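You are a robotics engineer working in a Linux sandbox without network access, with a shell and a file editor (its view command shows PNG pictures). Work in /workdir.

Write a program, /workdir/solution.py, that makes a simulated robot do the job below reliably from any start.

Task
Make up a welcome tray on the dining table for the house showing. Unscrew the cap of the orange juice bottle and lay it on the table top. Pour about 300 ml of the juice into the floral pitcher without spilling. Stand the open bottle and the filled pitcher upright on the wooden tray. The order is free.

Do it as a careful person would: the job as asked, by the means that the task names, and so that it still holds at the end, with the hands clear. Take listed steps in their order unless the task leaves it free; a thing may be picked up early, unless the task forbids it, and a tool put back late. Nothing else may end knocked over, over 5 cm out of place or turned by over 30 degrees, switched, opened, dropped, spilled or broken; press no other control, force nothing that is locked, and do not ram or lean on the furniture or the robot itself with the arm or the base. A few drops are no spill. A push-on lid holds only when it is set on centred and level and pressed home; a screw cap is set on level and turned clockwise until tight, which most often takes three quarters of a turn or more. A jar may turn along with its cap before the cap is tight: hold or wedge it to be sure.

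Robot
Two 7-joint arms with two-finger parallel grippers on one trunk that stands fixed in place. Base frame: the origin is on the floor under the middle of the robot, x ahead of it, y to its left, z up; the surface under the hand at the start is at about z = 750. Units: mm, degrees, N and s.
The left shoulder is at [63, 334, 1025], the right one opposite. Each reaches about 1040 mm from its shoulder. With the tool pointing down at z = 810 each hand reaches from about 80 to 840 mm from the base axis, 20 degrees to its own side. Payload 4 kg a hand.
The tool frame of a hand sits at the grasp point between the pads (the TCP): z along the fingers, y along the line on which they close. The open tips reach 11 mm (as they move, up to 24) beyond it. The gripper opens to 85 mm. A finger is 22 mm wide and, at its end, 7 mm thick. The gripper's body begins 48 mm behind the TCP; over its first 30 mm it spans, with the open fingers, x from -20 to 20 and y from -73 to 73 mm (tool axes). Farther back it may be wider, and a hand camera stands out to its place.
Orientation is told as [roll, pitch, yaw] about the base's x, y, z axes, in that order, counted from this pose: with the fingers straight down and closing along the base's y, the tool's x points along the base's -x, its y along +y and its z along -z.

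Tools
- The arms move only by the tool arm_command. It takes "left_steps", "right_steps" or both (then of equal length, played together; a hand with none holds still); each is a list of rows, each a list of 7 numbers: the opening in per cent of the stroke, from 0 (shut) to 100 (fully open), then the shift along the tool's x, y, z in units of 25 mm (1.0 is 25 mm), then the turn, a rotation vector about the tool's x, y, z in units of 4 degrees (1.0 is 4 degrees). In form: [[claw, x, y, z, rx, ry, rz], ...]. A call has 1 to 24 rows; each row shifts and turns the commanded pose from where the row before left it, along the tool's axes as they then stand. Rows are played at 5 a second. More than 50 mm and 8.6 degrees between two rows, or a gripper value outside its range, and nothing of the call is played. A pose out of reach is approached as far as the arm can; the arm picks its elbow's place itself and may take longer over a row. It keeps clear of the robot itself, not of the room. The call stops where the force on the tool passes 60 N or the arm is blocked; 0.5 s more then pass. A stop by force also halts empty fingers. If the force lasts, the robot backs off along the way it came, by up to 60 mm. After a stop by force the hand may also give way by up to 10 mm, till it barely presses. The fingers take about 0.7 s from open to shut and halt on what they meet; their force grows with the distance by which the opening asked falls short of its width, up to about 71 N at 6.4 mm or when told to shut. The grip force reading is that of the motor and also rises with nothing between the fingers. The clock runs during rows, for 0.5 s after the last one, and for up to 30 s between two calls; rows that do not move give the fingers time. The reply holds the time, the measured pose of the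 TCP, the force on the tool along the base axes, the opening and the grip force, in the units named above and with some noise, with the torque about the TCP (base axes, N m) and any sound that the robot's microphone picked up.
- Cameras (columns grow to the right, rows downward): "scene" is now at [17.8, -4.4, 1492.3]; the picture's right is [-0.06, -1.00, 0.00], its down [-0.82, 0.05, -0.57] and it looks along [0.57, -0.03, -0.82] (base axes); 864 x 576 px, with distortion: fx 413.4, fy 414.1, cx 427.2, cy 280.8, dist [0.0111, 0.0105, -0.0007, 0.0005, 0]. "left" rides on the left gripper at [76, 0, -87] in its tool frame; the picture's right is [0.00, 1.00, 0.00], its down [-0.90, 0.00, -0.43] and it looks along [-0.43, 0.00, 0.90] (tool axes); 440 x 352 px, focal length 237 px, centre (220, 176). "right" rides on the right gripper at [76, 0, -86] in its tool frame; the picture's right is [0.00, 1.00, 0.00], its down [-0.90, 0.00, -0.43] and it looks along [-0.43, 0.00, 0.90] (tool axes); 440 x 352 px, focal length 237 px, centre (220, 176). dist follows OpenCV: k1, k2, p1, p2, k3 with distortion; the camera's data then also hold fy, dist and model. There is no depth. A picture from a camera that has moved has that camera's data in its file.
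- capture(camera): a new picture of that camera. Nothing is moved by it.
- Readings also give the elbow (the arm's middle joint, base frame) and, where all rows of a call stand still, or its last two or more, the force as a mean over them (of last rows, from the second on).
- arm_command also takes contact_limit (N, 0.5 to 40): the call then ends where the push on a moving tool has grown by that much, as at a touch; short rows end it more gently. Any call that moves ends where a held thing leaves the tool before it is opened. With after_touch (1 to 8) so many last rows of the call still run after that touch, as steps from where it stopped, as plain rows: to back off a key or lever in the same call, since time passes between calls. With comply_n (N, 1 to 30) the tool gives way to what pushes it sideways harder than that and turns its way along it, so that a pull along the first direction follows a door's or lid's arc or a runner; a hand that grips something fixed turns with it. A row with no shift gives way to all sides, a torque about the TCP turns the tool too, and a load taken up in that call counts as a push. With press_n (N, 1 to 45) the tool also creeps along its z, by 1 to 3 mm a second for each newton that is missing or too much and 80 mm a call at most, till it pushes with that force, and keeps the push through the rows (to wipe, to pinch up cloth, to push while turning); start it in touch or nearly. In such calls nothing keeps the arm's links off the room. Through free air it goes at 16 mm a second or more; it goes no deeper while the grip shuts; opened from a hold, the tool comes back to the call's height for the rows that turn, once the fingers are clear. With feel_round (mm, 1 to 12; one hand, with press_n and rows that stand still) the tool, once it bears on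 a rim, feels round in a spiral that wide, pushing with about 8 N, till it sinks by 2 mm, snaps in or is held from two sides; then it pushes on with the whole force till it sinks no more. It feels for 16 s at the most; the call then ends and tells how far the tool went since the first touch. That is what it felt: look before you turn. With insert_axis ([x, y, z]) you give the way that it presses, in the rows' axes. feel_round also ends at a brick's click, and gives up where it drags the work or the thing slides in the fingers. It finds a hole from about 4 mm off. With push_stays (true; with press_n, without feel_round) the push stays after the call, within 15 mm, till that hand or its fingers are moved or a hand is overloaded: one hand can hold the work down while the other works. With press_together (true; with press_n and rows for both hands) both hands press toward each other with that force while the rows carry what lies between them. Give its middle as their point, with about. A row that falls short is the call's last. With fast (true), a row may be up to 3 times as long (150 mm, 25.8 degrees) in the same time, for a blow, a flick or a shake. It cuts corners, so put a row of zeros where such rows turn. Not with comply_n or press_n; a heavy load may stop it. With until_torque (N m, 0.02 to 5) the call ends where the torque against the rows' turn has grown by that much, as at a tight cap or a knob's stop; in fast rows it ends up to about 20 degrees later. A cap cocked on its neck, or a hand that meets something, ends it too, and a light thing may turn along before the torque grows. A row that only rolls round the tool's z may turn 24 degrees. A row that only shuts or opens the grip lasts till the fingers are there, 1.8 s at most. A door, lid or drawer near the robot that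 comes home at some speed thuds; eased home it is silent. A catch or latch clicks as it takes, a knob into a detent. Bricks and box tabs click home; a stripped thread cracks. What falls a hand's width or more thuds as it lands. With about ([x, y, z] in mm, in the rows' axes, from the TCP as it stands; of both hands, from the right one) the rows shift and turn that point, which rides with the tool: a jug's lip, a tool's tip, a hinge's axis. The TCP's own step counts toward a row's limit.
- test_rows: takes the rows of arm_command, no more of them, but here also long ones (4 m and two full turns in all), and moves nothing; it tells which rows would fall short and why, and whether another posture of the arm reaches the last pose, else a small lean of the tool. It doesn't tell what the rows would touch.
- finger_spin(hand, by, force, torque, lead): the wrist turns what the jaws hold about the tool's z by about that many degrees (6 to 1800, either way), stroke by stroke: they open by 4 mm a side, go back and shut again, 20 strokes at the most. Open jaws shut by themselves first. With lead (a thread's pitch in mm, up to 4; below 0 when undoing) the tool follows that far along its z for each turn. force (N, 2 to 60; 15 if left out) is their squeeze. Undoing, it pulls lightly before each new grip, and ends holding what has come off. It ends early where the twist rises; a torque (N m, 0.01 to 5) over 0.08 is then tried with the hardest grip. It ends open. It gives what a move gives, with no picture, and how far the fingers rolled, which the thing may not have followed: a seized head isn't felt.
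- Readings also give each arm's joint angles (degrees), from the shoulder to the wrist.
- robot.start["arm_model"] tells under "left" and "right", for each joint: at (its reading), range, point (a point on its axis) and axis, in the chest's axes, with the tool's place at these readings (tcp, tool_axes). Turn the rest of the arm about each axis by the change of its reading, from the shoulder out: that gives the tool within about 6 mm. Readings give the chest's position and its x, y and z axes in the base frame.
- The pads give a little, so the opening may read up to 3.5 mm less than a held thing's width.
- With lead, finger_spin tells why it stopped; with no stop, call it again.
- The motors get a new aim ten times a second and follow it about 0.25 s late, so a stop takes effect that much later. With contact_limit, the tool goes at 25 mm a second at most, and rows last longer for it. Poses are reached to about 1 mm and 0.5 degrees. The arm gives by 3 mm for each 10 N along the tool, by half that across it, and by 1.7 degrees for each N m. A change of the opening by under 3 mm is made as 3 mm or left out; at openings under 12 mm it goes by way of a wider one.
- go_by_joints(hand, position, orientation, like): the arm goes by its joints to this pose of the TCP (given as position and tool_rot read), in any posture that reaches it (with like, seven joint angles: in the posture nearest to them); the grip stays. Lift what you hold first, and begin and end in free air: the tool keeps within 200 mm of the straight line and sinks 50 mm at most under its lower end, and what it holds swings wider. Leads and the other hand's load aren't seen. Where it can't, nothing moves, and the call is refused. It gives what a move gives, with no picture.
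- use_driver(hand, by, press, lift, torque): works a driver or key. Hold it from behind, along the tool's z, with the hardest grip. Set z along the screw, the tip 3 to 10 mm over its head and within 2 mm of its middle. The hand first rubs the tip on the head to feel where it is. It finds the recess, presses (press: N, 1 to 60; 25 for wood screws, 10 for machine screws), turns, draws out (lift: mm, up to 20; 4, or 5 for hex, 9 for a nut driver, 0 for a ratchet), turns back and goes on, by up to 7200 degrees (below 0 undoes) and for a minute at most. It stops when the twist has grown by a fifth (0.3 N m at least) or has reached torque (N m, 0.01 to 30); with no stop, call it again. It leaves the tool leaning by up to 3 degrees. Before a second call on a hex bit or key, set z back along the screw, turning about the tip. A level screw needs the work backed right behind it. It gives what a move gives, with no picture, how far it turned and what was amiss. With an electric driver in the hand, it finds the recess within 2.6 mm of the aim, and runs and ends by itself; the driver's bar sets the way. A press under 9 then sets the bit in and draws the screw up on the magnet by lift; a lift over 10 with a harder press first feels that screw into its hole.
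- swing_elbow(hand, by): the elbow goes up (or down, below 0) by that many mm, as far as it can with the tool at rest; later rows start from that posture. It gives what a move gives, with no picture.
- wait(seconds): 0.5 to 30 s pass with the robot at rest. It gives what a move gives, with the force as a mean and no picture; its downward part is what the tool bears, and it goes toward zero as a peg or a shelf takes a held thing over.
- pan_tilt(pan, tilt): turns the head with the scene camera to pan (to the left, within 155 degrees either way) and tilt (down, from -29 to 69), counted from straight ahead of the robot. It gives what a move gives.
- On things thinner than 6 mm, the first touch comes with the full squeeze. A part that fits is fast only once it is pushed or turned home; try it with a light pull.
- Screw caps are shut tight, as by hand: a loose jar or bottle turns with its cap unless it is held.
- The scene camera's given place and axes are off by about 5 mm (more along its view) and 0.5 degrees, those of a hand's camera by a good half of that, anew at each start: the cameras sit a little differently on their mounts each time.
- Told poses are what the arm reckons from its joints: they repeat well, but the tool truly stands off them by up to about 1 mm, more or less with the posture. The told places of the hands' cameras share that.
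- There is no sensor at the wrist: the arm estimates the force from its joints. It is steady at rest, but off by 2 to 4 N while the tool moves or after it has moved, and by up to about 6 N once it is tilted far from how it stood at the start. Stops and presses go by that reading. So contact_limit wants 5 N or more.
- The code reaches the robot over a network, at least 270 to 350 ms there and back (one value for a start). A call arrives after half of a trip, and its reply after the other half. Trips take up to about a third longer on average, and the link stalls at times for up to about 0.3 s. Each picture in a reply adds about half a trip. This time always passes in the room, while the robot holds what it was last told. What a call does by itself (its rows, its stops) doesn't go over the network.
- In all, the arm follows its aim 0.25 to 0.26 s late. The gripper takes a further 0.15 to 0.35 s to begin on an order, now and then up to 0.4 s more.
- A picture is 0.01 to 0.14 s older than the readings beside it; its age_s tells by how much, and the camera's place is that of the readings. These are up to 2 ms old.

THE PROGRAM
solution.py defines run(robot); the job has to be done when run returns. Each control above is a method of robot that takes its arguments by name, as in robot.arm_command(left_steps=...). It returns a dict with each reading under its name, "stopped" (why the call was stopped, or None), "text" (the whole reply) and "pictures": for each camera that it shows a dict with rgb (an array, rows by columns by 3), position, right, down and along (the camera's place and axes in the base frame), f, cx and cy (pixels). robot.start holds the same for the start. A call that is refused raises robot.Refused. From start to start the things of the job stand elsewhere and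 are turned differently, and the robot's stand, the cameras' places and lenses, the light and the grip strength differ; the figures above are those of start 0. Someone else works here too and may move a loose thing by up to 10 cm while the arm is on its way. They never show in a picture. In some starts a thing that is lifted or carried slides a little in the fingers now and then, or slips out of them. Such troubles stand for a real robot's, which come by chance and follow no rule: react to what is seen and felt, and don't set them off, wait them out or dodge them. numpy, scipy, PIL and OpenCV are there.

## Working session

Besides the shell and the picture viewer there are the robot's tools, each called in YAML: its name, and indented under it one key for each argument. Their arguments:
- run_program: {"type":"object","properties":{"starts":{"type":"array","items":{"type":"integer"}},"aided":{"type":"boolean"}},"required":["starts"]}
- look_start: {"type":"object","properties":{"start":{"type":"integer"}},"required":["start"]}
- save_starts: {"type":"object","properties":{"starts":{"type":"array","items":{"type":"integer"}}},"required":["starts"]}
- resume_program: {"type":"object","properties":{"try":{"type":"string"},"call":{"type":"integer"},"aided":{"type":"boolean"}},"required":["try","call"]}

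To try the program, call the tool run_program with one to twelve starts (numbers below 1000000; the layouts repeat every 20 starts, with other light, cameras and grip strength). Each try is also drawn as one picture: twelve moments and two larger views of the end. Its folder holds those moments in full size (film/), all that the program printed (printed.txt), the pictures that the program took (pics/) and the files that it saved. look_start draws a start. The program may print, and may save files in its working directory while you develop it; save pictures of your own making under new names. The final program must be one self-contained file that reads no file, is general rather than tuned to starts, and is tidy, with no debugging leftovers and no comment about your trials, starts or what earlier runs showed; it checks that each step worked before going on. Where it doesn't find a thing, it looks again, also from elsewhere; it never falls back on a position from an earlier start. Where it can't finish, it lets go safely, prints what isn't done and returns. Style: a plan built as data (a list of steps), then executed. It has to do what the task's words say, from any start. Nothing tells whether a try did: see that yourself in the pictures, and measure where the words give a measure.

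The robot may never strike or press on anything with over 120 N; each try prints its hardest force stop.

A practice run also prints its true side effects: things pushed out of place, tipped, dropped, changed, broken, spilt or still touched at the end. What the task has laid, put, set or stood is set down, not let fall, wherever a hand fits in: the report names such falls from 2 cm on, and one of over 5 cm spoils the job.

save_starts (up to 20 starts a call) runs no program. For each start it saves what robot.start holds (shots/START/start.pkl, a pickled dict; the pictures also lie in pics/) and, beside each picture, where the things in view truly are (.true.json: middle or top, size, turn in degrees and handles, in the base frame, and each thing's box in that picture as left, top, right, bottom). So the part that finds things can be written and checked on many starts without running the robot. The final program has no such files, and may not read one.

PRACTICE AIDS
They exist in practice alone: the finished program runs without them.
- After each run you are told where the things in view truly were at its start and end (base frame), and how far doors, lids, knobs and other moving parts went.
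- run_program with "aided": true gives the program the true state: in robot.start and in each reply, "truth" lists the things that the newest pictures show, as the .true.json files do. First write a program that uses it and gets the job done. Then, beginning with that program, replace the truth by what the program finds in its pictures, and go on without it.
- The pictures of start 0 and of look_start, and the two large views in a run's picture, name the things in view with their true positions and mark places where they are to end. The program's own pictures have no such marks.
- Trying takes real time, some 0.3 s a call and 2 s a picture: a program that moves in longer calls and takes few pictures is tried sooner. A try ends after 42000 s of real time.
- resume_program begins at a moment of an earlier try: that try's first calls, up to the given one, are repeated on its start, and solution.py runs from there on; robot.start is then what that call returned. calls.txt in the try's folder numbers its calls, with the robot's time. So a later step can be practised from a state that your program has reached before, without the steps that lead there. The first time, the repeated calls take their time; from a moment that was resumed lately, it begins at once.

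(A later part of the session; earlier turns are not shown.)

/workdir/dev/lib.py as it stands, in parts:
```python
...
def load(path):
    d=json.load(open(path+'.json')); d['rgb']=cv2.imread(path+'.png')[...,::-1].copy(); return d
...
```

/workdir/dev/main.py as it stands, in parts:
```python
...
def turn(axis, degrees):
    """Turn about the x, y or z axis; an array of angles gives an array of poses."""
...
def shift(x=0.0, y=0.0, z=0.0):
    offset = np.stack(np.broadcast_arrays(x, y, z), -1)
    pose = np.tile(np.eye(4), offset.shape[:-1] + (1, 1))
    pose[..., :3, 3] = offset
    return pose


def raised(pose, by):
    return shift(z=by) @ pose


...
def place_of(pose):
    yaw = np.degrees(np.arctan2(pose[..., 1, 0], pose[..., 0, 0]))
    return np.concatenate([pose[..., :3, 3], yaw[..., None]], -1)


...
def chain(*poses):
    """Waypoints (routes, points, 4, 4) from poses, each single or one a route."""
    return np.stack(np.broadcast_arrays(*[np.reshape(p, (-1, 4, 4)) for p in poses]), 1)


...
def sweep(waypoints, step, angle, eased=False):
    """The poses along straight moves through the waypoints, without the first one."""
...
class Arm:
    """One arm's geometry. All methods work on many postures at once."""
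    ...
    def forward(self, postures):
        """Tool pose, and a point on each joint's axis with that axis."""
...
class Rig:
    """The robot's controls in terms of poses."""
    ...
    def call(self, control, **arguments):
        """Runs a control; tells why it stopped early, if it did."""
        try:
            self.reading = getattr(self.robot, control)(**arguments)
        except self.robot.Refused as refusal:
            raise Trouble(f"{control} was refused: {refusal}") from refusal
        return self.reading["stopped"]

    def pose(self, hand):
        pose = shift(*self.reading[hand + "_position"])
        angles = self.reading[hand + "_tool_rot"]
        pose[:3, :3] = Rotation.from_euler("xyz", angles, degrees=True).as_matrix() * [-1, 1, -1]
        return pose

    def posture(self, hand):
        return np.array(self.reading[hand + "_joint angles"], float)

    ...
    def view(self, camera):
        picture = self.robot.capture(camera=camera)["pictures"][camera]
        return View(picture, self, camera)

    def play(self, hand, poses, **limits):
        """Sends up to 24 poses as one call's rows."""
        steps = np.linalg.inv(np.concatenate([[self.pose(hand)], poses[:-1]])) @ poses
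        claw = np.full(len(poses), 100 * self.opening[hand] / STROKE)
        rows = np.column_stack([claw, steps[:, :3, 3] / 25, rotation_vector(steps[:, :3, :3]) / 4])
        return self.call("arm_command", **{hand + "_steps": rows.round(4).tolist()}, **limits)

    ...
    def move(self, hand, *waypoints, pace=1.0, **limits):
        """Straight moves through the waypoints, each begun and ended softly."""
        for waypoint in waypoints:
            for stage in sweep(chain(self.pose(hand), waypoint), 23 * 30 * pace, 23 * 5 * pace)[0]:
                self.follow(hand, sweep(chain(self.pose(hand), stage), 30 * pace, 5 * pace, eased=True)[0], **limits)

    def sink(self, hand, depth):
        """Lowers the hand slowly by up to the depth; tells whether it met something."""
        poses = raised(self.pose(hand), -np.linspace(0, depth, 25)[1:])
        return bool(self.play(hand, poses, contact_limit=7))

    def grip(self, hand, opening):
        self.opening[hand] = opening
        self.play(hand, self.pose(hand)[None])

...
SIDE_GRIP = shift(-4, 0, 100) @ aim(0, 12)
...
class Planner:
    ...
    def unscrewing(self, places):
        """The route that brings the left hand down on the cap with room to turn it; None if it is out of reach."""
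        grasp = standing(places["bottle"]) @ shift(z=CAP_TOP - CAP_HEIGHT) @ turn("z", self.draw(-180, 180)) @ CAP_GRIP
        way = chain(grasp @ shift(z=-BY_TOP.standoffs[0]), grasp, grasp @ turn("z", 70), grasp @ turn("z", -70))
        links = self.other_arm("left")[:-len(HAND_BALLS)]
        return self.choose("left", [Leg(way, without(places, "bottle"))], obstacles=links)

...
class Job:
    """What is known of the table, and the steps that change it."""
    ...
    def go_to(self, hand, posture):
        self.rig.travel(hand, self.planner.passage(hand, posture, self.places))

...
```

```bash
cd /workdir; cat runs/007_start3/printed.txt | cut -c1-250 | head -135; ls data/*
```

```text
0 s: find the tray, the pitcher and the bottle
  1 t=5 go_by_ l p=[ 391  312 1198] w=85.1 F=[-1.9  0.5  0.8] T=[ 0.1 -3.3  0.3]
  2 t=10 go_by_ l p=[ 290  500 1180] w=85.1 F=[1.3 0.3 1.2] T=[0.4 2.7 0.6]
  3 t=13 go_by_ r p=[ 406 -309 1145] w=85.1 F=[0.3 1.1 2.8] T=[-0.2  0.6  0.4]
  4 t=17 go_by_ r p=[ 362 -410 1175] w=85.1 F=[-0.9  0.9  0.4] T=[-1.4  0.2 -0.7]
  5 t=21 go_by_ r p=[ 290 -500 1180] w=85.1 F=[0.9 0.  2.8] T=[1.3 2.9 0.5]
  6 t=22 pan_ti r p=[ 290 -500 1180] w=85.1 F=[0.8 0.1 3. ] T=[1.5 2.9 0.5]
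  7 capture scene
22 s: stand the pitcher on the tray
  8 t=25 arm_co l p=[ 290  500 1180] w=47.2 F=[0.5 1.9 0.4] T=[-1.8  1.4  0.1]
  9 t=28 go_by_ l p=[ 525  187 1164] w=47.2 F=[-1.5  2.5  2.3] T=[-3.6 -1.3 -1.7]
  10 t=31 go_by_ l p=[ 410 -243 1047] w=47.2 F=[0.7 2.6 0.9] T=[-3.4  1.9 -0.2]
  11 t=32 arm_co l p=[ 410 -243 1048] w=47.2 F=[-0.1  2.6  0.5] T=[-3.3  1.3 -0.8]
  12 capture left
  13 t=35 arm_co l p=[ 429 -254  980] w=47.2 F=[-1.8  1.5  1.3] T=[-1.9 -1.1 -0.2]
  14 capture left
  15 t=36 arm_co l p=[ 428 -253  982] w=47.2 F=[-1.8  1.6 -0.2] T=[-2.2 -1.5 -1.5]
  16 t=40 arm_co l p=[ 441 -261  932] w=47.2 F=[-1.8  0.9  1.4] T=[-0.9 -0.7  0.6]
  17 t=41 arm_co l p=[ 441 -261  933] w=6.1 F=[-1.2 -1.6  2.9] T=[-0.8 -3.9 -0.1] held pitcher off=[-2.5 -1.3 -0. ] tilt=0
  18 t=44 arm_co l p=[ 441 -262 1024] w=6.1 F=[-0.5  1.7 -7.5] T=[0.7 2.1 0.1] held pitcher off=[-2.4 -2.8 -0.5] tilt=2
  19 t=48 arm_co l p=[ 507   74 1024] w=6.1 F=[-1.1  0.4 -7.8] T=[ 2.4  0.6 -0.8] held pitcher off=[-2.1 -2.5 -0.8] tilt=1
  20 t=53 arm_co l p=[ 402  414 1025] w=6.1 F=[ 0.6 -0.1 -6.1] T=[ 3.8  3.8 -0.5] held pitcher off=[-2.8 -2.2 -0.6] tilt=1
  21 t=55 arm_co l p=[402 414 972] w=6.1 F=[ 0.3  1.4 -5.9] T=[ 0.   3.1 -1.5] held pitcher off=[-2.2 -1.7 -0.3] tilt=2
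  22 t=59 arm_co l p=[402 415 944] w=6.1 F=[ 0.4  0.9 -5.6] T=[ 2.1  3.9 -0.2] STOP stopped in row 19 (left hand): the force on the tool changed by as much as was asked; the commanded pose now lies on the row's line, as far along as the tool got held
  23 t=61 arm_co l p=[402 415 943] w=47.2 F=[-1.1  1.5  2.1] T=[-2.5 -0.1  0. ]
  24 t=63 arm_co l p=[392 426 997] w=47.2 F=[0.  0.6 0.5] T=[ 0.   0.8 -0.5]
63 s: find the tray, the pitcher and the bottle
  25 t=66 go_by_ l p=[ 412  405 1042] w=47.2 F=[ 0.4  0.8 -1.6] T=[-0.3  0.6 -1.1]
  26 t=68 go_by_ l p=[ 407  341 1170] w=47.2 F=[ 0.7  0.1 -1.5] T=[ 0.6  1.6 -0.1]
  27 t=71 go_by_ l p=[ 358  425 1185] w=47.2 F=[-1.5 -0.9  1. ] T=[ 3.1 -3.3  0. ]
  28 t=74 go_by_ l p=[ 290  500 1180] w=47.2 F=[1.9 0.7 0.7] T=[0.1 2.1 0.4]
  29 t=75 go_by_ r p=[ 290 -500 1180] w=85.1 F=[ 0.  -0.1  1.9] T=[0.6 2.3 0.8]
  30 t=77 pan_ti r p=[ 290 -500 1180] w=85.1 F=[ 0.  -0.1  1.9] T=[0.6 2.2 0.7]
  31 capture scene
77 s: take hold of the bottle
  32 t=80 arm_co l p=[ 290  500 1180] w=68.5 F=[1.7 0.5 0.7] T=[0.5 1.8 0.6]
  33 t=83 go_by_ l p=[ 340  -86 1093] w=68.5 F=[ 0.9 -1.1 -0.2] T=[2.8 1.5 0.1]
  34 t=84 arm_co l p=[ 341  -86 1094] w=68.5 F=[ 0.9  0.5 -0.3] T=[ 0.2  2.2 -0.2]
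  35 capture left
  36 t=86 arm_co l p=[ 339  -86 1029] w=68.5 F=[0.2 1.3 1.8] T=[-1.6  1.   1.3]
  37 capture left
  38 t=88 arm_co l p=[ 340  -86 1030] w=68.5 F=[-0.3  2.   1.3] T=[-2.3 -0.4  0.7]
  39 t=91 arm_co l p=[340 -86 974] w=68.5 F=[-0.5  0.1  0.5] T=[ 0.5 -0.1 -0.5]
  40 t=93 arm_co l p=[340 -86 974] w=40.0 F=[-0.4  0.1  0.5] T=[ 0.9  0.1 -0.6] held bottle off=[-0.5 -0.1 -0.1] tilt=0
  41 t=95 arm_co l p=[ 341  -87 1067] w=40.0 F=[-2.   1.7 -7.6] T=[-1.6 -2.7 -0.9] held bottle off=[ 0.3 -0.1 -0.1] tilt=0
  42 t=98 arm_co l p=[ 401   18 1066] w=40.0 F=[-0.4 -1.  -6.5] T=[ 2.7 -1.1 -0.8] held bottle off=[-0.  -0.3 -0.1] tilt=1
  43 t=100 arm_co l p=[ 460  121 1065] w=40.0 F=[-1.   1.1 -5.4] T=[-1.2 -0.9  0.8] held bottle off=[0.1 0.3 0.2] tilt=0
  44 t=101 arm_co l p=[ 462  120 1013] w=40.0 F=[ 0.2  0.4 -4.9] T=[ 0.2  0.3 -0.1] held bottle off=[-0.6 -0.4  0.3] tilt=0
  45 t=106 arm_co l p=[462 120 982] w=40.0 F=[ 0.6 -2.  -4.7] T=[ 3.9  0.7 -0.4] STOP stopped in row 21 (left hand): the force on the tool changed by as much as was asked; the commanded pose now lies on the row's line, as far along as the tool got he
  46 t=108 arm_co l p=[462 120 983] w=68.5 F=[ 0.  -1.6  0.2] T=[ 3.3  0.7 -0.9]
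  47 t=109 arm_co l p=[ 461  121 1038] w=68.5 F=[-0.5  0.3 -1. ] T=[ 0.4  0.2 -0.8]
  48 t=111 arm_co l p=[ 461  121 1093] w=68.5 F=[ 0.1 -0.4 -0.9] T=[ 1.5  0.4 -0.5]
111 s: find the tray, the pitcher and the bottle
  49 t=114 go_by_ l p=[ 290  501 1180] w=68.5 F=[-0.4  1.6  0.7] T=[ 0.3 -1.5  0.8]
  50 t=115 go_by_ r p=[ 290 -500 1180] w=85.1 F=[-0.2 -1.   0.2] T=[1.9 0.7 1.4]
  51 t=116 pan_ti r p=[ 290 -500 1180] w=85.1 F=[-0.3 -1.   0.2] T=[2.  0.9 1.3]
  52 capture scene
116 s: take hold of the bottle
  53 t=118 arm_co r p=[ 290 -500 1180] w=85.1 F=[-0.4 -1.   0.3] T=[1.8 0.5 1.4]
  54 t=122 go_by_ r p=[ 580 -612 1221] w=85.1 F=[-1.1  1.2  3.1] T=[-0.3  2.4  0.4]
  55 t=126 go_by_ r p=[ 767 -303 1142] w=85.1 F=[1.6 0.2 5.7] T=[-0.3  8.7  0.1]
  56 t=130 go_by_ r p=[ 477  -30 1050] w=85.1 F=[2.  1.8 3.8] T=[-0.7  2.1  3.6]
  57 capture right
  58 t=134 arm_co r p=[476 -31 890] w=85.1 F=[1.8 1.6 4.2] T=[-2.6  1.   3.8]
  59 capture right
  60 t=136 arm_co r p=[468  51 872] w=85.1 F=[2.7 0.5 1.4] T=[1.7 1.3 4.2]
  61 capture right
  62 t=137 arm_co r p=[469  50 874] w=85.1 F=[2.9 0.3 2.8] T=[-0.5  1.8  3.9]
  63 t=141 arm_co r p=[462 116 859] w=85.1 F=[ 1.9 -1.4  1.3] T=[3.  0.6 4.1]
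  64 t=143 arm_co r p=[462 115 860] w=64.8 F=[ 0.3 -3.4  5.6] T=[1.4 1.3 2.5] held bottle off=[ 1.9  0.5 -0.3] tilt=0
143 s: unscrew the cap
  65 t=144 arm_co l p=[ 290  500 1180] w=68.5 F=[-1.3  1.9  0.1] T=[-1.5 -1.4  0.6]
  66 t=148 go_by_ l p=[ 430  333 1168] w=68.5 F=[0.3 2.4 0.3] T=[-1.8  0.6  0.3]
  67 t=150 go_by_ l p=[ 462  119 1125] w=68.5 F=[0.5 0.5 1.3] T=[-0.2  0.1 -0.9]
  68 t=152 arm_co l p=[ 461  119 1125] w=68.5 F=[ 0.7 -0.3  1.2] T=[ 1.4  1.5 -0.6]
  69 capture left
  70 t=154 arm_co l p=[ 461  121 1058] w=68.5 F=[-1.   0.8  3.7] T=[-0.8 -1.6  0.1]
  71 capture left
  72 t=155 arm_co l p=[ 462  121 1059] w=68.5 F=[-2.  1.  0.] T=[ 0.2 -2.4 -0.2]
  73 t=159 arm_co l p=[ 460  121 1004] w=68.5 F=[ 1.  -1.   1.7] T=[ 1.7  1.2 -0.5]
  74 t=187 finger l p=[ 461  122 1014] w=40.0 F=[ 0.8  0.2 -0.4] T=[ 1.8  1.7 -0.3] STOP it has come off its thread and is still held q=[36.7, 21.0, 13.8, 86.8, -5.3, 72.6, -155.3]
  75 t=188 arm_co l p=[ 461  122 1014] w=40.0 F=[ 0.7  0.2 -0.4] T=[ 1.7  1.7 -0.3] held cap off=[ 0.1  0.1 -0.1] tilt=0
  76 t=190 arm_co l p=[ 462  122 1059] w=40.0 F=[ 1.6  0.4 -1.6] T=[ 0.9  2.2 -0.4] held cap off=[0.3 0.5 0.2] tilt=0
190 s: lay the cap on the table
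  77 t=192 arm_co l p=[ 462  122 1059] w=40.0 F=[ 1.5  0.4 -1.7] T=[ 0.7  2.  -0.2] held cap off=[ 0.4  0.5 -0.4] tilt=0
  78 t=198 arm_co l p=[ 535   32 1058] w=40.0 F=[ 0.2  2.2 -0.4] T=[-2.2  1.1 -0.7] held cap off=[0.7 0.2 0.3] tilt=0
  79 t=203 arm_co l p=[606 -59 944] w=40.0 F=[-0.2  0.4 -0.1] T=[ 0.3  0.8 -0.2] held cap off=[ 0.3 -0.2 -0.1] tilt=0
  80 t=206 arm_co l p=[606 -57 803] w=40.0 F=[-0.2  1.7  1.1] T=[-1.4 -0.2 -0.3] held cap off=[-0.3 -0.6 -0.6] tilt=0
  81 t=211 arm_co l p=[607 -58 774] w=40.0 F=[-1.8  2.7 -0.2] T=[-3.8 -1.6 -1.2] STOP stopped in row 22 (left hand): the force on the tool changed by as much as was asked; the commanded pose now lies on the row's line, as far along as the tool got he
  82 t=213 arm_co l p=[607 -58 774] w=68.0 F=[-1.6  2.8 -0.5] T=[-4.1 -1.3 -1.3]
  83 t=214 arm_co l p=[607 -58 830] w=68.0 F=[-1.   1.5 -0.2] T=[-0.9 -2.  -1.6]
214 s: find the tray, the pitcher and the bottle
  84 t=217 go_by_ l p=[ 658  147 1045] w=68.0 F=[-0.8  0.5 -1.3] T=[-0.5 -1.7 -0.7]
  85 t=220 go_by_ l p=[ 569  380 1217] w=68.0 F=[-1.4 -1.8 -0.7] T=[ 2.6 -2.8  0.1]
  86 t=223 go_by_ l p=[ 290  499 1180] w=68.0 F=[0.5 0.4 0.1] T=[0.1 1.9 0.3]
  87 t=224 pan_ti r p=[462 115 860] w=61.6 F=[ 3.6 -0.8  1.3] T=[4.5 1.1 4.8] held bottle off=[ 1.9 -0.3 -0.3] tilt=0
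  88 capture scene
224 s: pour 300 ml into the pitcher
  89 t=227 arm_co r p=[461 116 942] w=61.6 F=[ 3.9 -2.  -3.9] T=[-2.2  1.7  2.8] held bottle off=[ 2.7  0.4 -1.2] tilt=0
  90 t=230 arm_co r p=[557 239 942] w=61.6 F=[ 4.3  0.6 -2.7] T=[-2.8  0.5  6.2] held bottle off=[ 3.   0.3 -1.3] tilt=0
  91 t=232 arm_co r p=[608 379 938] w=61.6 F=[ 2.1  0.  -1.6] T=[-4.9  2.   5. ] held bottle off=[ 1.9 -0.  -0.6] tilt=1
Trouble: the right hand did not get through: it fell short
232 s: find the tray, the pitcher and the bottle
  92 t=234 go_by_ l p=[ 291  500 1180] w=68.0 F=[-0.6 -0.6 -0.3] T=[ 2.3  0.  -0.2]
  93 t=235 pan_ti r p=[603 375 897] w=61.6 F=[ 4.2  2.1 -2.9] T=[0.2 0.7 6.5] held bottle off=[ 2.3 -0.  -0.4] tilt=4
  94 capture scene
235 s: pour 300 ml into the pitcher
  95 t=238 arm_co r p=[602 375 897] w=61.6 F=[ 3.6 -0.7 -0.1] T=[-0.8  0.7  4.8] STOP stopped in row 3 (right hand): the arm was blocked; the commanded pose is now the measured one held bottle off=[ 2.3  0.2 -0.1] tilt=3
Trouble: the right hand did not get through: stopped in row 3 (right hand): the arm was blocked; the commanded pose is now the measured one
238 s: find the tray, the pitcher and the bottle
  96 t=239 go_by_ l p=[ 291  500 1180] w=68.0 F=[-0.6 -0.8 -0.1] T=[ 2.9 -0.3 -0.1]
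  97 t=240 pan_ti r p=[602 375 897] w=61.6 F=[ 4.1 -0.1 -0.2] T=[-1.   1.6  6.3] held bottle off=[ 2.4  0.1 -0. ] tilt=3
  98 capture scene
240 s: pour 300 ml into the pitcher
  99 t=243 arm_co r p=[592 368 895] w=61.6 F=[ 1.9  1.3 -1.1] T=[-1.3  1.1  5.4] STOP stopped in row 3 (right hand): the arm was blocked; the commanded pose is now the measured one held bottle off=[ 1.7  0.4 -0. ] tilt=3
Trouble: the right hand did not get through: stopped in row 3 (right hand): the arm was blocked; the commanded pose is now the measured one
243 s: find the tray, the pitcher and the bottle
  100 t=244 go_by_ l p=[ 291  500 1180] w=68.0 F=[-0.5 -0.7 -0.3] T=[ 2.8  0.1 -0.1]
  101 t=245 pan_ti r p=[592 368 895] w=61.6 F=[ 1.9  2.1 -1.8] T=[-2.1  1.4  5.5] held bottle off=[ 1.8 -0.4  0. ] tilt=3
  102 capture scene
245 s: pour 300 ml into the pitcher
  103 t=248 arm_co r p=[580 361 887] w=61.6 F=[ 3.9  1.1 -3.4] T=[0.3 2.2 6.2] STOP stopped in row 3 (right hand): the arm was blocked; the commanded pose is now the measured one held bottle off=[ 2.2 -0.4 -0.8] tilt=4
Trouble: the right hand did not get through: stopped in row 3 (right hand): the arm was blocked; the commanded pose is now the measured one
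248 s: find the tray, the pitcher and the bottle
  104 t=249 go_by_ l p=[ 291  500 1180] w=68.0 F=[-0.6 -0.4 -0.5] T=[ 2.3 -0.4 -0.3]
  105 t=250 pan_ti r p=[580 360 885] w=61.6 F=[ 3.6  2.1 -2.1] T=[-2.2  1.6  5.8] held bottle off=[ 1.8 -0.2 -0.4] tilt=4
  106 capture scene
250 s: pour 300 ml into the pitcher
  107 t=253 arm_co r p=[568 352 885] w=61.6 F=[ 1.8  0.6 -3.6] T=[-2.4  2.2  2.7] STOP stopped in row 4 (right hand): the arm was blocked; the commanded pose is now the measured one held bottle off=[ 2.6  0.6 -0.4] tilt=4
Trouble: the right hand did not get through: stopped in row 4 (right hand): the arm was blocked; the commanded pose is now the measured one
253 s: find the tray, the pitcher and the bottle
  108 t=254 go_by_ l p=[ 291  500 1180] w=68.0 F=[ 0.2  0.2 -1.5] T=[ 0.8  1.2 -0.3]
  109 t=256 pan_ti r p=[570 354 902] w=61.6 F=[ 0.3  1.3 -2.8] T=[-3.   2.   0.8] held bottle off=[ 1.9 -0.1 -0.5] tilt=2
  110 capture scene
256 s: pour 300 ml into the pitcher
data/007_start0:
005_scene.pk
005_scene.png
010_left.pk
010_left.png
012_left.pk
012_left.png
017_scene.pk
017_scene.png
023_right.pk
023_right.png
025_right.pk
025_right.png
041_scene.pk
041_scene.png
046_right.pk
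046_right.png
048_right.pk
048_right.png
050_right.pk
050_right.png
062_left.pk
062_left.png
064_left.pk
064_left.png
071_scene.pk
071_scene.png
073_scene.pk
073_scene.png
075_scene.pk
075_scene.png
077_scene.pk
077_scene.png
start.pk

data/007_start3:
007_scene.pk
007_scene.png
012_left.pk
012_left.png
014_left.pk
014_left.png
031_scene.pk
031_scene.png
035_left.pk
035_left.png
037_left.pk
037_left.png
052_scene.pk
052_scene.png
057_right.pk
057_right.png
059_right.pk
059_right.png
061_right.pk
061_right.png
069_left.pk
069_left.png
071_left.pk
071_left.png
088_scene.pk
088_scene.png
094_scene.pk
094_scene.png
098_scene.pk
098_scene.png
102_scene.pk
102_scene.png
106_scene.pk
106_scene.png
110_scene.pk
110_scene.png
113_scene.pk
113_scene.png
start.pk
```

View /workdir/runs/007_start3/film.png

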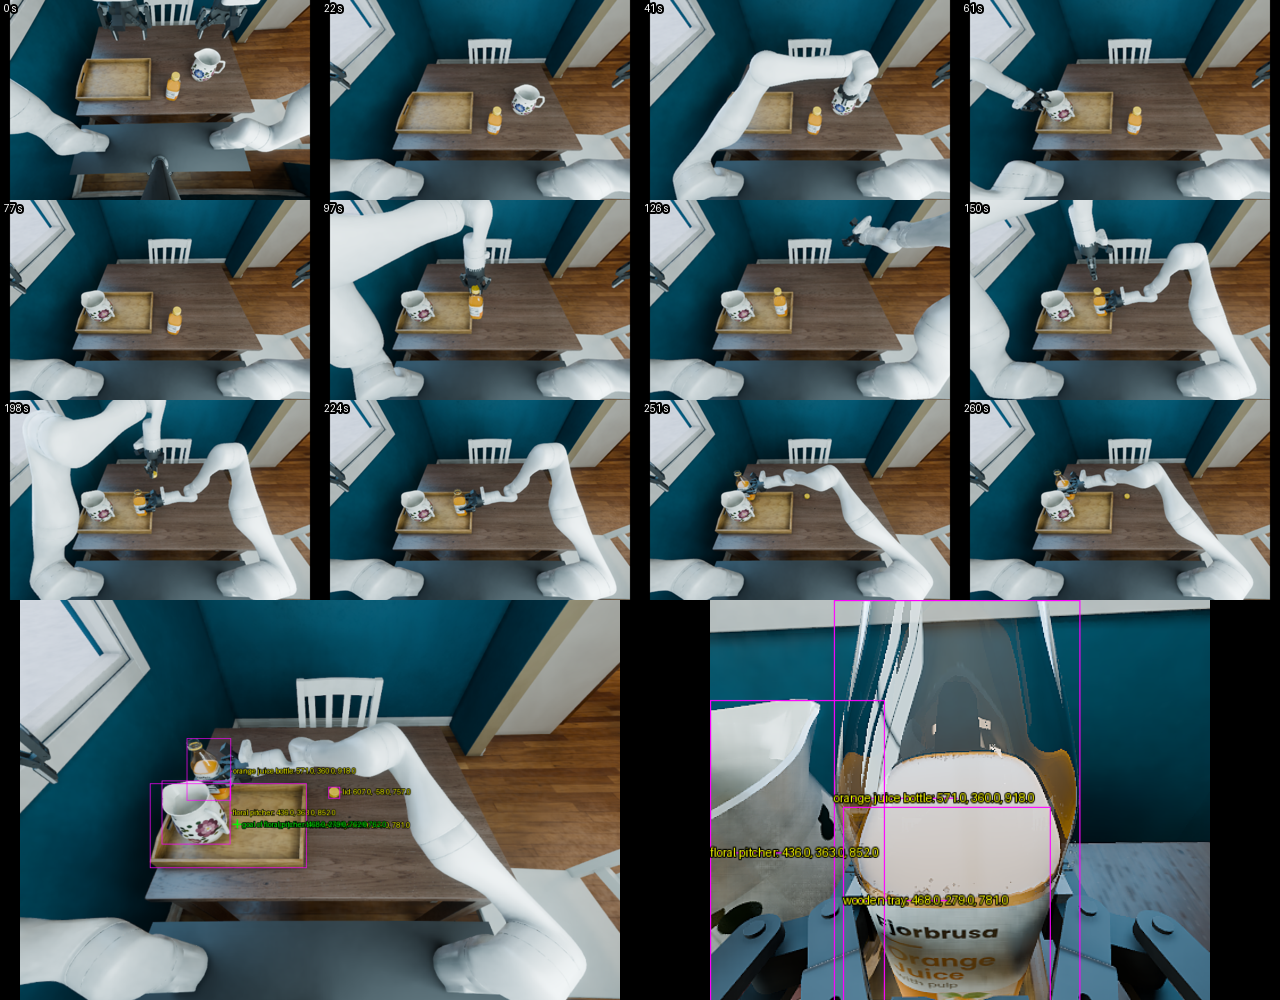

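```bash
cd /workdir; python3 - <<'E'
import pickle,sys; sys.path.insert(0,'dev')
from main import *
np.set_printoptions(precision=1,suppress=True,linewidth=170)
st=pickle.load(open('data/007_start3/start.pk','rb')); a=Arm('right',st); print(st['arm_model']['right']['range'])
for n in ('057_right','061_right','088_scene','094_scene','098_scene','106_scene','110_scene'):
    m=pickle.load(open(f'data/007_start3/{n}.pk','rb')); r=m['reading']; q=np.array(r['right_joint angles'])
    print(n,q,r['right_elbow'],r['right_tool_rot'],r['right_grip_force'],r['right_grip_width'],a.forward(q)[1][5])
for n in ('062_left','071_scene'):
    r=pickle.load(open(f'data/007_start0/{n}.pk','rb'))['reading']; print(r['right_grip_force'],r['right_grip_width'])
E
```

```text
[[-175.0, 175.0], [-126.0, 126.0], [-175.0, 175.0], [2.0, 145.0], [-175.0, 175.0], [-117.0, 117.0], [-175.0, 175.0]]
057_right [ -1.3  37.   -1.4 104.7 102.6 -83.7 -38.2] [313.1, -340.9, 1361.0] [1.0, 78.1, -83.1] 0.1 85.1 [ 507.9 -331.7 1114.3]
061_right [  6.9  59.5  -4.9 104.6  91.5 -73.4 -16.3] [419.9, -292.1, 1239.0] [0.8, 77.8, -83.0] 0.1 85.1 [ 501.1 -249.4  937.9]
088_scene [ 13.2  62.   -7.6 102.1  84.7 -69.1 -15.7] [421.9, -251.0, 1223.1] [-0.2, 78.0, -84.2] 48.8 61.6 [ 494.1 -185.5  923.8]
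094_scene [ 34.7  77.7  -4.   39.6  91.4 -53.1 -69.5] [400.9, -100.1, 1115.0] [-13.9, 75.8, -101.3] 49.2 61.6 [619.   75.3 971.4]
098_scene [ 35.1  76.9  -3.2  41.2  90.2 -52.7 -68. ] [398.0, -98.9, 1119.9] [-11.0, 75.6, -98.8] 48.7 61.6 [614.9  75.3 972.9]
106_scene [ 34.3  74.   -5.   51.3  86.4 -52.1 -60. ] [396.8, -106.9, 1142.0] [-13.8, 75.3, -101.8] 48.5 61.6 [593.1  60.7 960.9]
110_scene [ 33.7  71.1  -6.   56.1  84.7 -52.2 -55.8] [394.1, -114.1, 1162.1] [-9.8, 76.4, -97.7] 49.2 61.6 [583.2  52.8 973.5]
69.4 63.7
56.6 55.1
```

```bash
cd /workdir; cat > solution.py <<'E'
import sys,pickle; sys.path.insert(0,'/workdir/dev')
from main import *
np.set_printoptions(precision=1,suppress=True,linewidth=190)
def run(robot):
    now=robot.start; robot.start={**pickle.load(open('/workdir/data/007_start3/start.pk','rb')),**now}
    rig=Rig(robot); rig.opening['right']=0
    def show(tag,goal):
        r=rig.reading; print(tag,'err',(rig.pose('right')-goal)[:3,3],'p',r['right_position'],'q',r['right_joint angles'],'F',r['right_force'],'elb',r['right_elbow'],r['stopped'])
    T0=rig.pose('right'); show('start',T0)
    def out(steps,d):
        for k in steps:
            goal=shift(*(np.array(d)*k))@T0
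            rig.play('right',sweep(chain(rig.pose('right'),goal),8,3)[0]); rig.call('wait',seconds=2); show(f'out {k}',goal)
            if (rig.pose('right')-goal)[2,3]<-12: break
        rig.play('right',sweep(chain(rig.pose('right'),shift(0,0,-25)@T0),10,3)[0]); rig.play('right',sweep(chain(rig.pose('right'),T0),10,3)[0]); show('back',T0)
    out(range(40,200,20),[0.5,0.86,0])
    rig.call('swing_elbow',hand='right',by=-120); show('swung',T0)
    out(range(60,200,20),[0.5,0.86,0])
    print(rig.reading['text'])
E
```

```text
(no output)
```

resume_program:
  try: "007_start3"
  call: 90

```text
start 3: the program ran to its end; ended at 292 s after 25 calls; force stops 0; side effects: juice is still touched; picture: runs/008_start3/film.png
truly, at the start (base frame, mm): orange juice bottle middle [340.0, -86.0, 866.0], turned -14.0 degrees; dining table top top [620.0, -40.0, 750.0], turned 90.0 degrees; floral pitcher middle [489.0, -307.0, 843.0], turned -104.0 degrees; wooden tray middle [468.0, 279.0, 781.0], turned -90.0 degrees; lid middle [340.0, -86.0, 979.0], turned -14.0 degrees
truly, at the end (base frame, mm): orange juice bottle middle [554.0, 245.0, 956.0], turned 10.0 degrees; dining table top top [620.0, -40.0, 750.0], turned 90.0 degrees; floral pitcher middle [436.0, 363.0, 852.0], turned -117.0 degrees; wooden tray middle [468.0, 279.0, 781.0], turned -90.0 degrees; lid middle [607.0, -58.0, 757.0], turned -101.0 degrees
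8, -153.1, 1163.3] None
out 80 err [ 0.1 -0.8 -0.1] p [596.7, 307.4, 941.5] q [28.4, 73.2, -4.4, 43.7, 96.1, -65.9, -65.6] F [2.0, -0.3, -5.6] elb [416.9, -143.0, 1146.8] None
out 100 err [-0.1  0.2 -4. ] p [606.5, 325.6, 937.6] q [29.9, 77.1, -3.0, 34.7, 97.3, -66.4, -71.8] F [3.5, 0.6, -3.1] elb [417.9, -129.9, 1119.0] None
out 120 err [ -4.7  -3.1 -44.8] p [611.9, 339.5, 896.8] q [31.2, 83.8, -1.4, 25.1, 98.2, -66.4, -78.1] F [2.6, 1.2, -3.2] elb [421.0, -117.8, 1070.0] None
back err [ 0.  -0.4  0.3] p [556.6, 239.0, 941.9] q [23.4, 63.9, -5.8, 67.0, 93.2, -67.2, -50.4] F [3.7, -1.6, -2.6] elb [409.1, -184.8, 1210.1] None
swung err [0.  0.3 0.1] p [556.6, 239.7, 941.7] q [1.8, 81.2, -66.4, 65.4, 158.9, -37.2, -77.0] F [3.3, -0.5, -4.7] elb [475.0, -325.9, 1094.9] None
out 60 err [-0.3 -0.4 -0.3] p [586.3, 290.6, 941.3] q [12.5, 80.3, -55.0, 48.9, 147.6, -46.4, -76.2] F [0.7, -1.0, -3.3] elb [465.9, -248.0, 1100.9] None
out 80 err [-0.4  0.9  0.4] p [596.2, 309.1, 942.0] q [15.9, 81.2, -53.3, 42.8, 147.6, -48.4, -78.2] F [1.7, -0.3, -4.8] elb [460.9, -223.9, 1094.1] None
out 100 err [ 0.2 -0.3 -0.1] p [606.8, 325.1, 941.5] q [19.8, 83.4, -51.6, 33.6, 147.9, -53.1, -81.0] F [2.4, -1.9, -2.5] elb [454.9, -196.1, 1077.9] None
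out 120 err [ 0.3 -0.2 -2.7] p [616.9, 342.4, 938.9] q [24.2, 85.8, -49.4, 23.4, 148.1, -57.3, -84.9] F [3.8, 1.1, -3.7] elb [445.9, -165.1, 1060.2] None
out 140 err [ -6.   -3.9 -45.5] p [620.6, 355.9, 896.1] q [32.1, 94.9, -47.1, 1.1, 149.0, -67.8, -92.4] F [3.5, -0.1, -1.8] elb [419.0, -112.9, 993.0] None
back err [-1.1 -0.1 -1.8] p [555.5, 239.3, 939.8] q [3.9, 76.7, -56.0, 66.1, 142.1, -40.2, -66.7] F [2.4, -1.7, -3.6] elb [468.0, -311.1, 1126.1] None
time: 291.9
left_position: [290.4, 499.9, 1180.2]
left_tool_rot: [-0.2, 0.1, -140.0]
left_force: [-0.2, -1.3, 1.1]
left_ft_torque: [0.25, 0.05, -0.01]
left_grip_width: 68.0
left_grip_force: 0.0
left_joint angles: [22.6, -7.9, 50.3, 86.5, 6.3, 98.5, -11.7]
left_elbow: [13.9, 357.9, 1442.1]
right_position: [555.5, 239.3, 939.8]
right_tool_rot: [1.7, 78.0, -77.7]
right_force: [2.4, -1.7, -3.6]
right_ft_torque: [0.02, 0.14, 0.35]
right_grip_width: 61.6
right_grip_force: 49.0
right_joint angles: [3.9, 76.7, -56.0, 66.1, 142.1, -40.2, -66.7]
right_elbow: [468.0, -311.1, 1126.1]
right joints allow a turn about the tool's z of: [120.0, -260.0]
chest position: [0.3, 0.1, 1024.8]
chest axes: [[1.0, 0.0, -0.0001], [0.0, 1.0, 0.0], [0.0001, 0.0, 1.0]]
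head pan, tilt: [0.1, 51.9]
stops so far: 1
```

```bash
cd /workdir; python3 - <<'E'
import pickle,sys; sys.path.insert(0,'dev')
from main import *
st=pickle.load(open('data/007_start3/start.pk','rb')); a=Arm('right',st)
def tq(q,load):
    T,p,ax=a.forward(np.array(q,float)); S,E,W,P=p[1],p[3],p[5],T[:3,3]
    m=[(1.16,S+(E-S)*.24),(1.16,S+(E-S)*.72),(.93,E+(W-E)*.37),(.68,E+(W-E)*.87),(.68,W+(P-W)*.15),(.5,W+(P-W)*.45),(1.0,W+(P-W)*.7),(load,P)]
    return [round(float(sum(k*np.cross(x-p[j],[0,0,-9.81])@ax[j] for k,x in m[f:])/1000),1) for j,f in ((1,0),(2,1),(3,2),(4,3),(5,4))]
for t,q in (('ok',[28.4,73.2,-4.4,43.7,96.1,-65.9,-65.6]),('-4',[29.9,77.1,-3,34.7,97.3,-66.4,-71.8]),('-45',[31.2,83.8,-1.4,25.1,98.2,-66.4,-78.1]),('ok',[19.8,83.4,-51.6,33.6,147.9,-53.1,-81]),('-2.7',[24.2,85.8,-49.4,23.4,148.1,-57.3,-84.9]),('-45',[32.1,94.9,-47.1,1.1,149,-67.8,-92.4]),('sag',[34.7,77.7,-4,39.6,91.4,-53.1,-69.5]),('blocked',[34.3,74,-5,51.3,86.4,-52.1,-60]),('rose',[33.7,71.1,-6,56.1,84.7,-52.2,-55.8]),('13 ok',[35.8,113.5,-127.8,67.5,-8.4,-31.2,61.8]),('13 ok',[34.7,94.6,-93.9,66.5,-12.5,-47.7,103.6])): print(t,tq(q,0.7))
E
cat > solution.py <<'E'
import sys,pickle; sys.path.insert(0,'/workdir/dev')
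from main import *
np.set_printoptions(precision=1,suppress=True,linewidth=190)
def run(robot):
    now=robot.start; robot.start={**pickle.load(open('/workdir/data/007_start0/start.pk','rb')),**now}
    rig=Rig(robot)
    def show(tag):
        r=rig.reading; print(tag,'w',r['right_grip_width'],'f',r['right_grip_force'],'F',r['right_force'],'T',r['right_ft_torque'],r['stopped'],[(t['centre'],t['yaw'],t['tilt']) for t in r.get('truth',[]) if 'juice' in t['name']])
    for o in (76,73,70,67):
        rig.grip('right',o); rig.call('wait',seconds=1); show(o)
    rig.grip('right',85); rig.grip('right',68); show(68)
    T=rig.pose('right'); B=shift(430,-27,750)@turn('z',99)
    rig.move('right',raised(T,40),pace=.6); show('lift'); rig.move('right',raised(B@SIDE_GRIP,20),pace=.6); show('moved'); rig.sink('right',30); show('down')
    job=Job(robot); job.rig=rig; job.planner.rig=rig; job.places={'bottle':place_of(B)+[0,0,0,0]}
    r=job.planner.unscrewing(job.places); rig.grip('left',68); job.go_to('left',r.posture); rig.move('left',r.legs[0][1],pace=.4); show('before spin'); print(rig.posture('left'))
    rig.call('finger_spin',hand='left',by=-900,force=40,torque=3,lead=-3); show('spun'); print(rig.reading['text'])
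    rig.opening['left']=0; rig.move('left',raised(rig.pose('left'),130),pace=.6); rig.call('wait',seconds=3); show('open'); rig.view('right')
    rig.move('right',raised(rig.pose('right'),40),pace=.6); rig.call('wait',seconds=5); show('lifted open')
    rig.grip('right',65); rig.call('wait',seconds=3); show(65)
E
```

```text
ok [34.2, 5.8, 12.1, 4.3, 2.1]
-4 [35.1, 5.6, 12.6, 4.4, 1.6]
-45 [35.9, 5.5, 12.9, 4.5, 1.3]
ok [33.9, 10.5, 7.7, 4.0, 0.8]
-2.7 [35.2, 8.9, 8.4, 4.3, 0.5]
-45 [36.6, 5.3, 8.9, 4.7, 0.1]
sag [35.7, 5.3, 13.2, 3.7, 2.1]
blocked [34.5, 5.5, 12.3, 3.3, 2.8]
rose [33.9, 5.6, 12.1, 3.2, 3.0]
13 ok [32.7, 10.1, -10.5, -1.7, -4.1]
13 ok [32.6, 12.5, -1.7, -3.7, -1.2]
```

resume_program:
  try: "007_start0"
  call: 52
  aided: true

```text
start 0: the program ran to its end; ended at 207 s after 25 calls; force stops 0; side effects: juice is still touched; juice/cap is still touched; picture: runs/009_start0/film.png
truly, at the start (base frame, mm): orange juice bottle middle [301.0, -303.0, 866.0], turned 178.0 degrees; dining table top top [670.0, -90.0, 750.0], turned 90.0 degrees; floral pitcher middle [495.0, -317.0, 843.0], turned -105.0 degrees; wooden tray middle [545.0, 298.0, 781.0], turned -9.0 degrees; lid middle [301.0, -303.0, 979.0], turned 178.0 degrees
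truly, at the end (base frame, mm): orange juice bottle middle [430.0, -26.0, 905.0], turned -166.0 degrees; dining table top top [670.0, -90.0, 750.0], turned 90.0 degrees; floral pitcher middle [466.0, 312.0, 852.0], turned -47.0 degrees; wooden tray middle [545.0, 298.0, 781.0], turned -9.0 degrees; lid middle [430.0, -27.0, 1117.0], turned 148.0 degrees
76 w 76.3 f 0.0 F [-0.2, -2.6, -0.7] T [0.5, 0.13, 0.21] None [([301.0, -303.0, 866.0], 178.0, 0)]
73 w 73.1 f 0.4 F [0.7, -2.3, -0.6] T [0.47, 0.16, 0.26] None [([301.0, -303.0, 866.0], 178.0, 0)]
70 w 69.8 f 8.9 F [0.8, -2.7, 0.3] T [0.53, 0.19, 0.38] None [([301.0, -303.0, 866.0], 178.0, 0)]
67 w 68.4 f 15.9 F [0.4, -2.6, 2.7] T [0.57, 0.15, 0.23] None [([301.0, -303.0, 866.0], 178.0, 0)]
68 w 69.5 f 10.0 F [0.0, -1.9, -1.0] T [0.65, 0.14, 0.2] None [([301.0, -303.0, 866.0], 178.0, 0)]
lift w 69.5 f 9.7 F [2.1, -1.6, -7.4] T [0.51, 0.18, 0.55] None [([301.0, -302.0, 906.0], 178.0, 0)]
moved w 69.5 f 9.0 F [1.2, -0.9, -9.1] T [0.7, 0.23, 0.54] None [([429.0, -26.0, 887.0], -171.0, 0)]
down w 69.5 f 9.6 F [-0.3, 0.6, -5.5] T [0.49, 0.19, 0.28] stopped in row 20 (right hand): the force on the tool changed by as much as was asked; the commanded pose now lies on the row's line, as far along as the tool got [([430.0, -25.0, 867.0], -171.0, 0)]
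before spin w 69.5 f 9.5 F [-0.4, 0.3, -6.5] T [0.49, 0.17, 0.28] None [([430.0, -25.0, 867.0], -171.0, 0)]
[ 42.7  30.1  -1.6  75.5   0.8  74.3 -63. ]
spun w 69.5 f 9.7 F [0.4, -1.4, -5.1] T [0.58, 0.11, 0.21] it has come off its thread and is still held [([430.0, -26.0, 867.0], -166.0, 0)]
time: 186.6
left_position: [429.1, -26.8, 1003.1]
left_tool_rot: [0.2, -0.2, -21.7]
left_force: [0.1, -0.7, 1.1]
left_ft_torque: [0.16, -0.13, 0.01]
left_grip_width: 40.3
left_grip_force: 69.8
left_joint angles: [76.6, 39.0, 61.9, 76.2, -33.7, 83.9, -175.5]
left_elbow: [131.1, 70.0, 1348.0]
right_position: [430.3, -30.1, 850.9]
right_tool_rot: [0.1, 78.0, -80.9]
right_force: [0.4, -1.4, -5.1]
right_ft_torque: [0.58, 0.11, 0.21]
right_grip_width: 69.5
right_grip_force: 9.7
right_joint angles: [-39.5, 90.1, -66.1, 108.4, -8.4, 29.0, 115.1]
right_elbow: [379.0, -605.1, 1029.9]
chest position: [0.1, 0.1, 1024.9]
chest axes: [[1.0, 0.0, -0.0001], [0.0, 1.0, 0.0], [0.0001, 0.0, 1.0]]
head pan, tilt: [0.0, 51.9]
fingers rolled: -320.0
strokes: 3
stopped: it has come off its thread and is still held
open w 69.5 f 9.7 F [0.4, -1.3, -5.3] T [0.63, 0.11, 0.22] None [([430.0, -26.0, 867.0], -166.0, 0)]
lifted open w 69.5 f 9.4 F [0.7, -0.9, -8.4] T [0.73, 0.16, 0.3] None [([430.0, -26.0, 906.0], -166.0, 0)]
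65 w 67.3 f 19.9 F [1.0, -1.3, -7.7] T [0.69, 0.15, 0.36] None [([430.0, -26.0, 905.0], -166.0, 0)]
```

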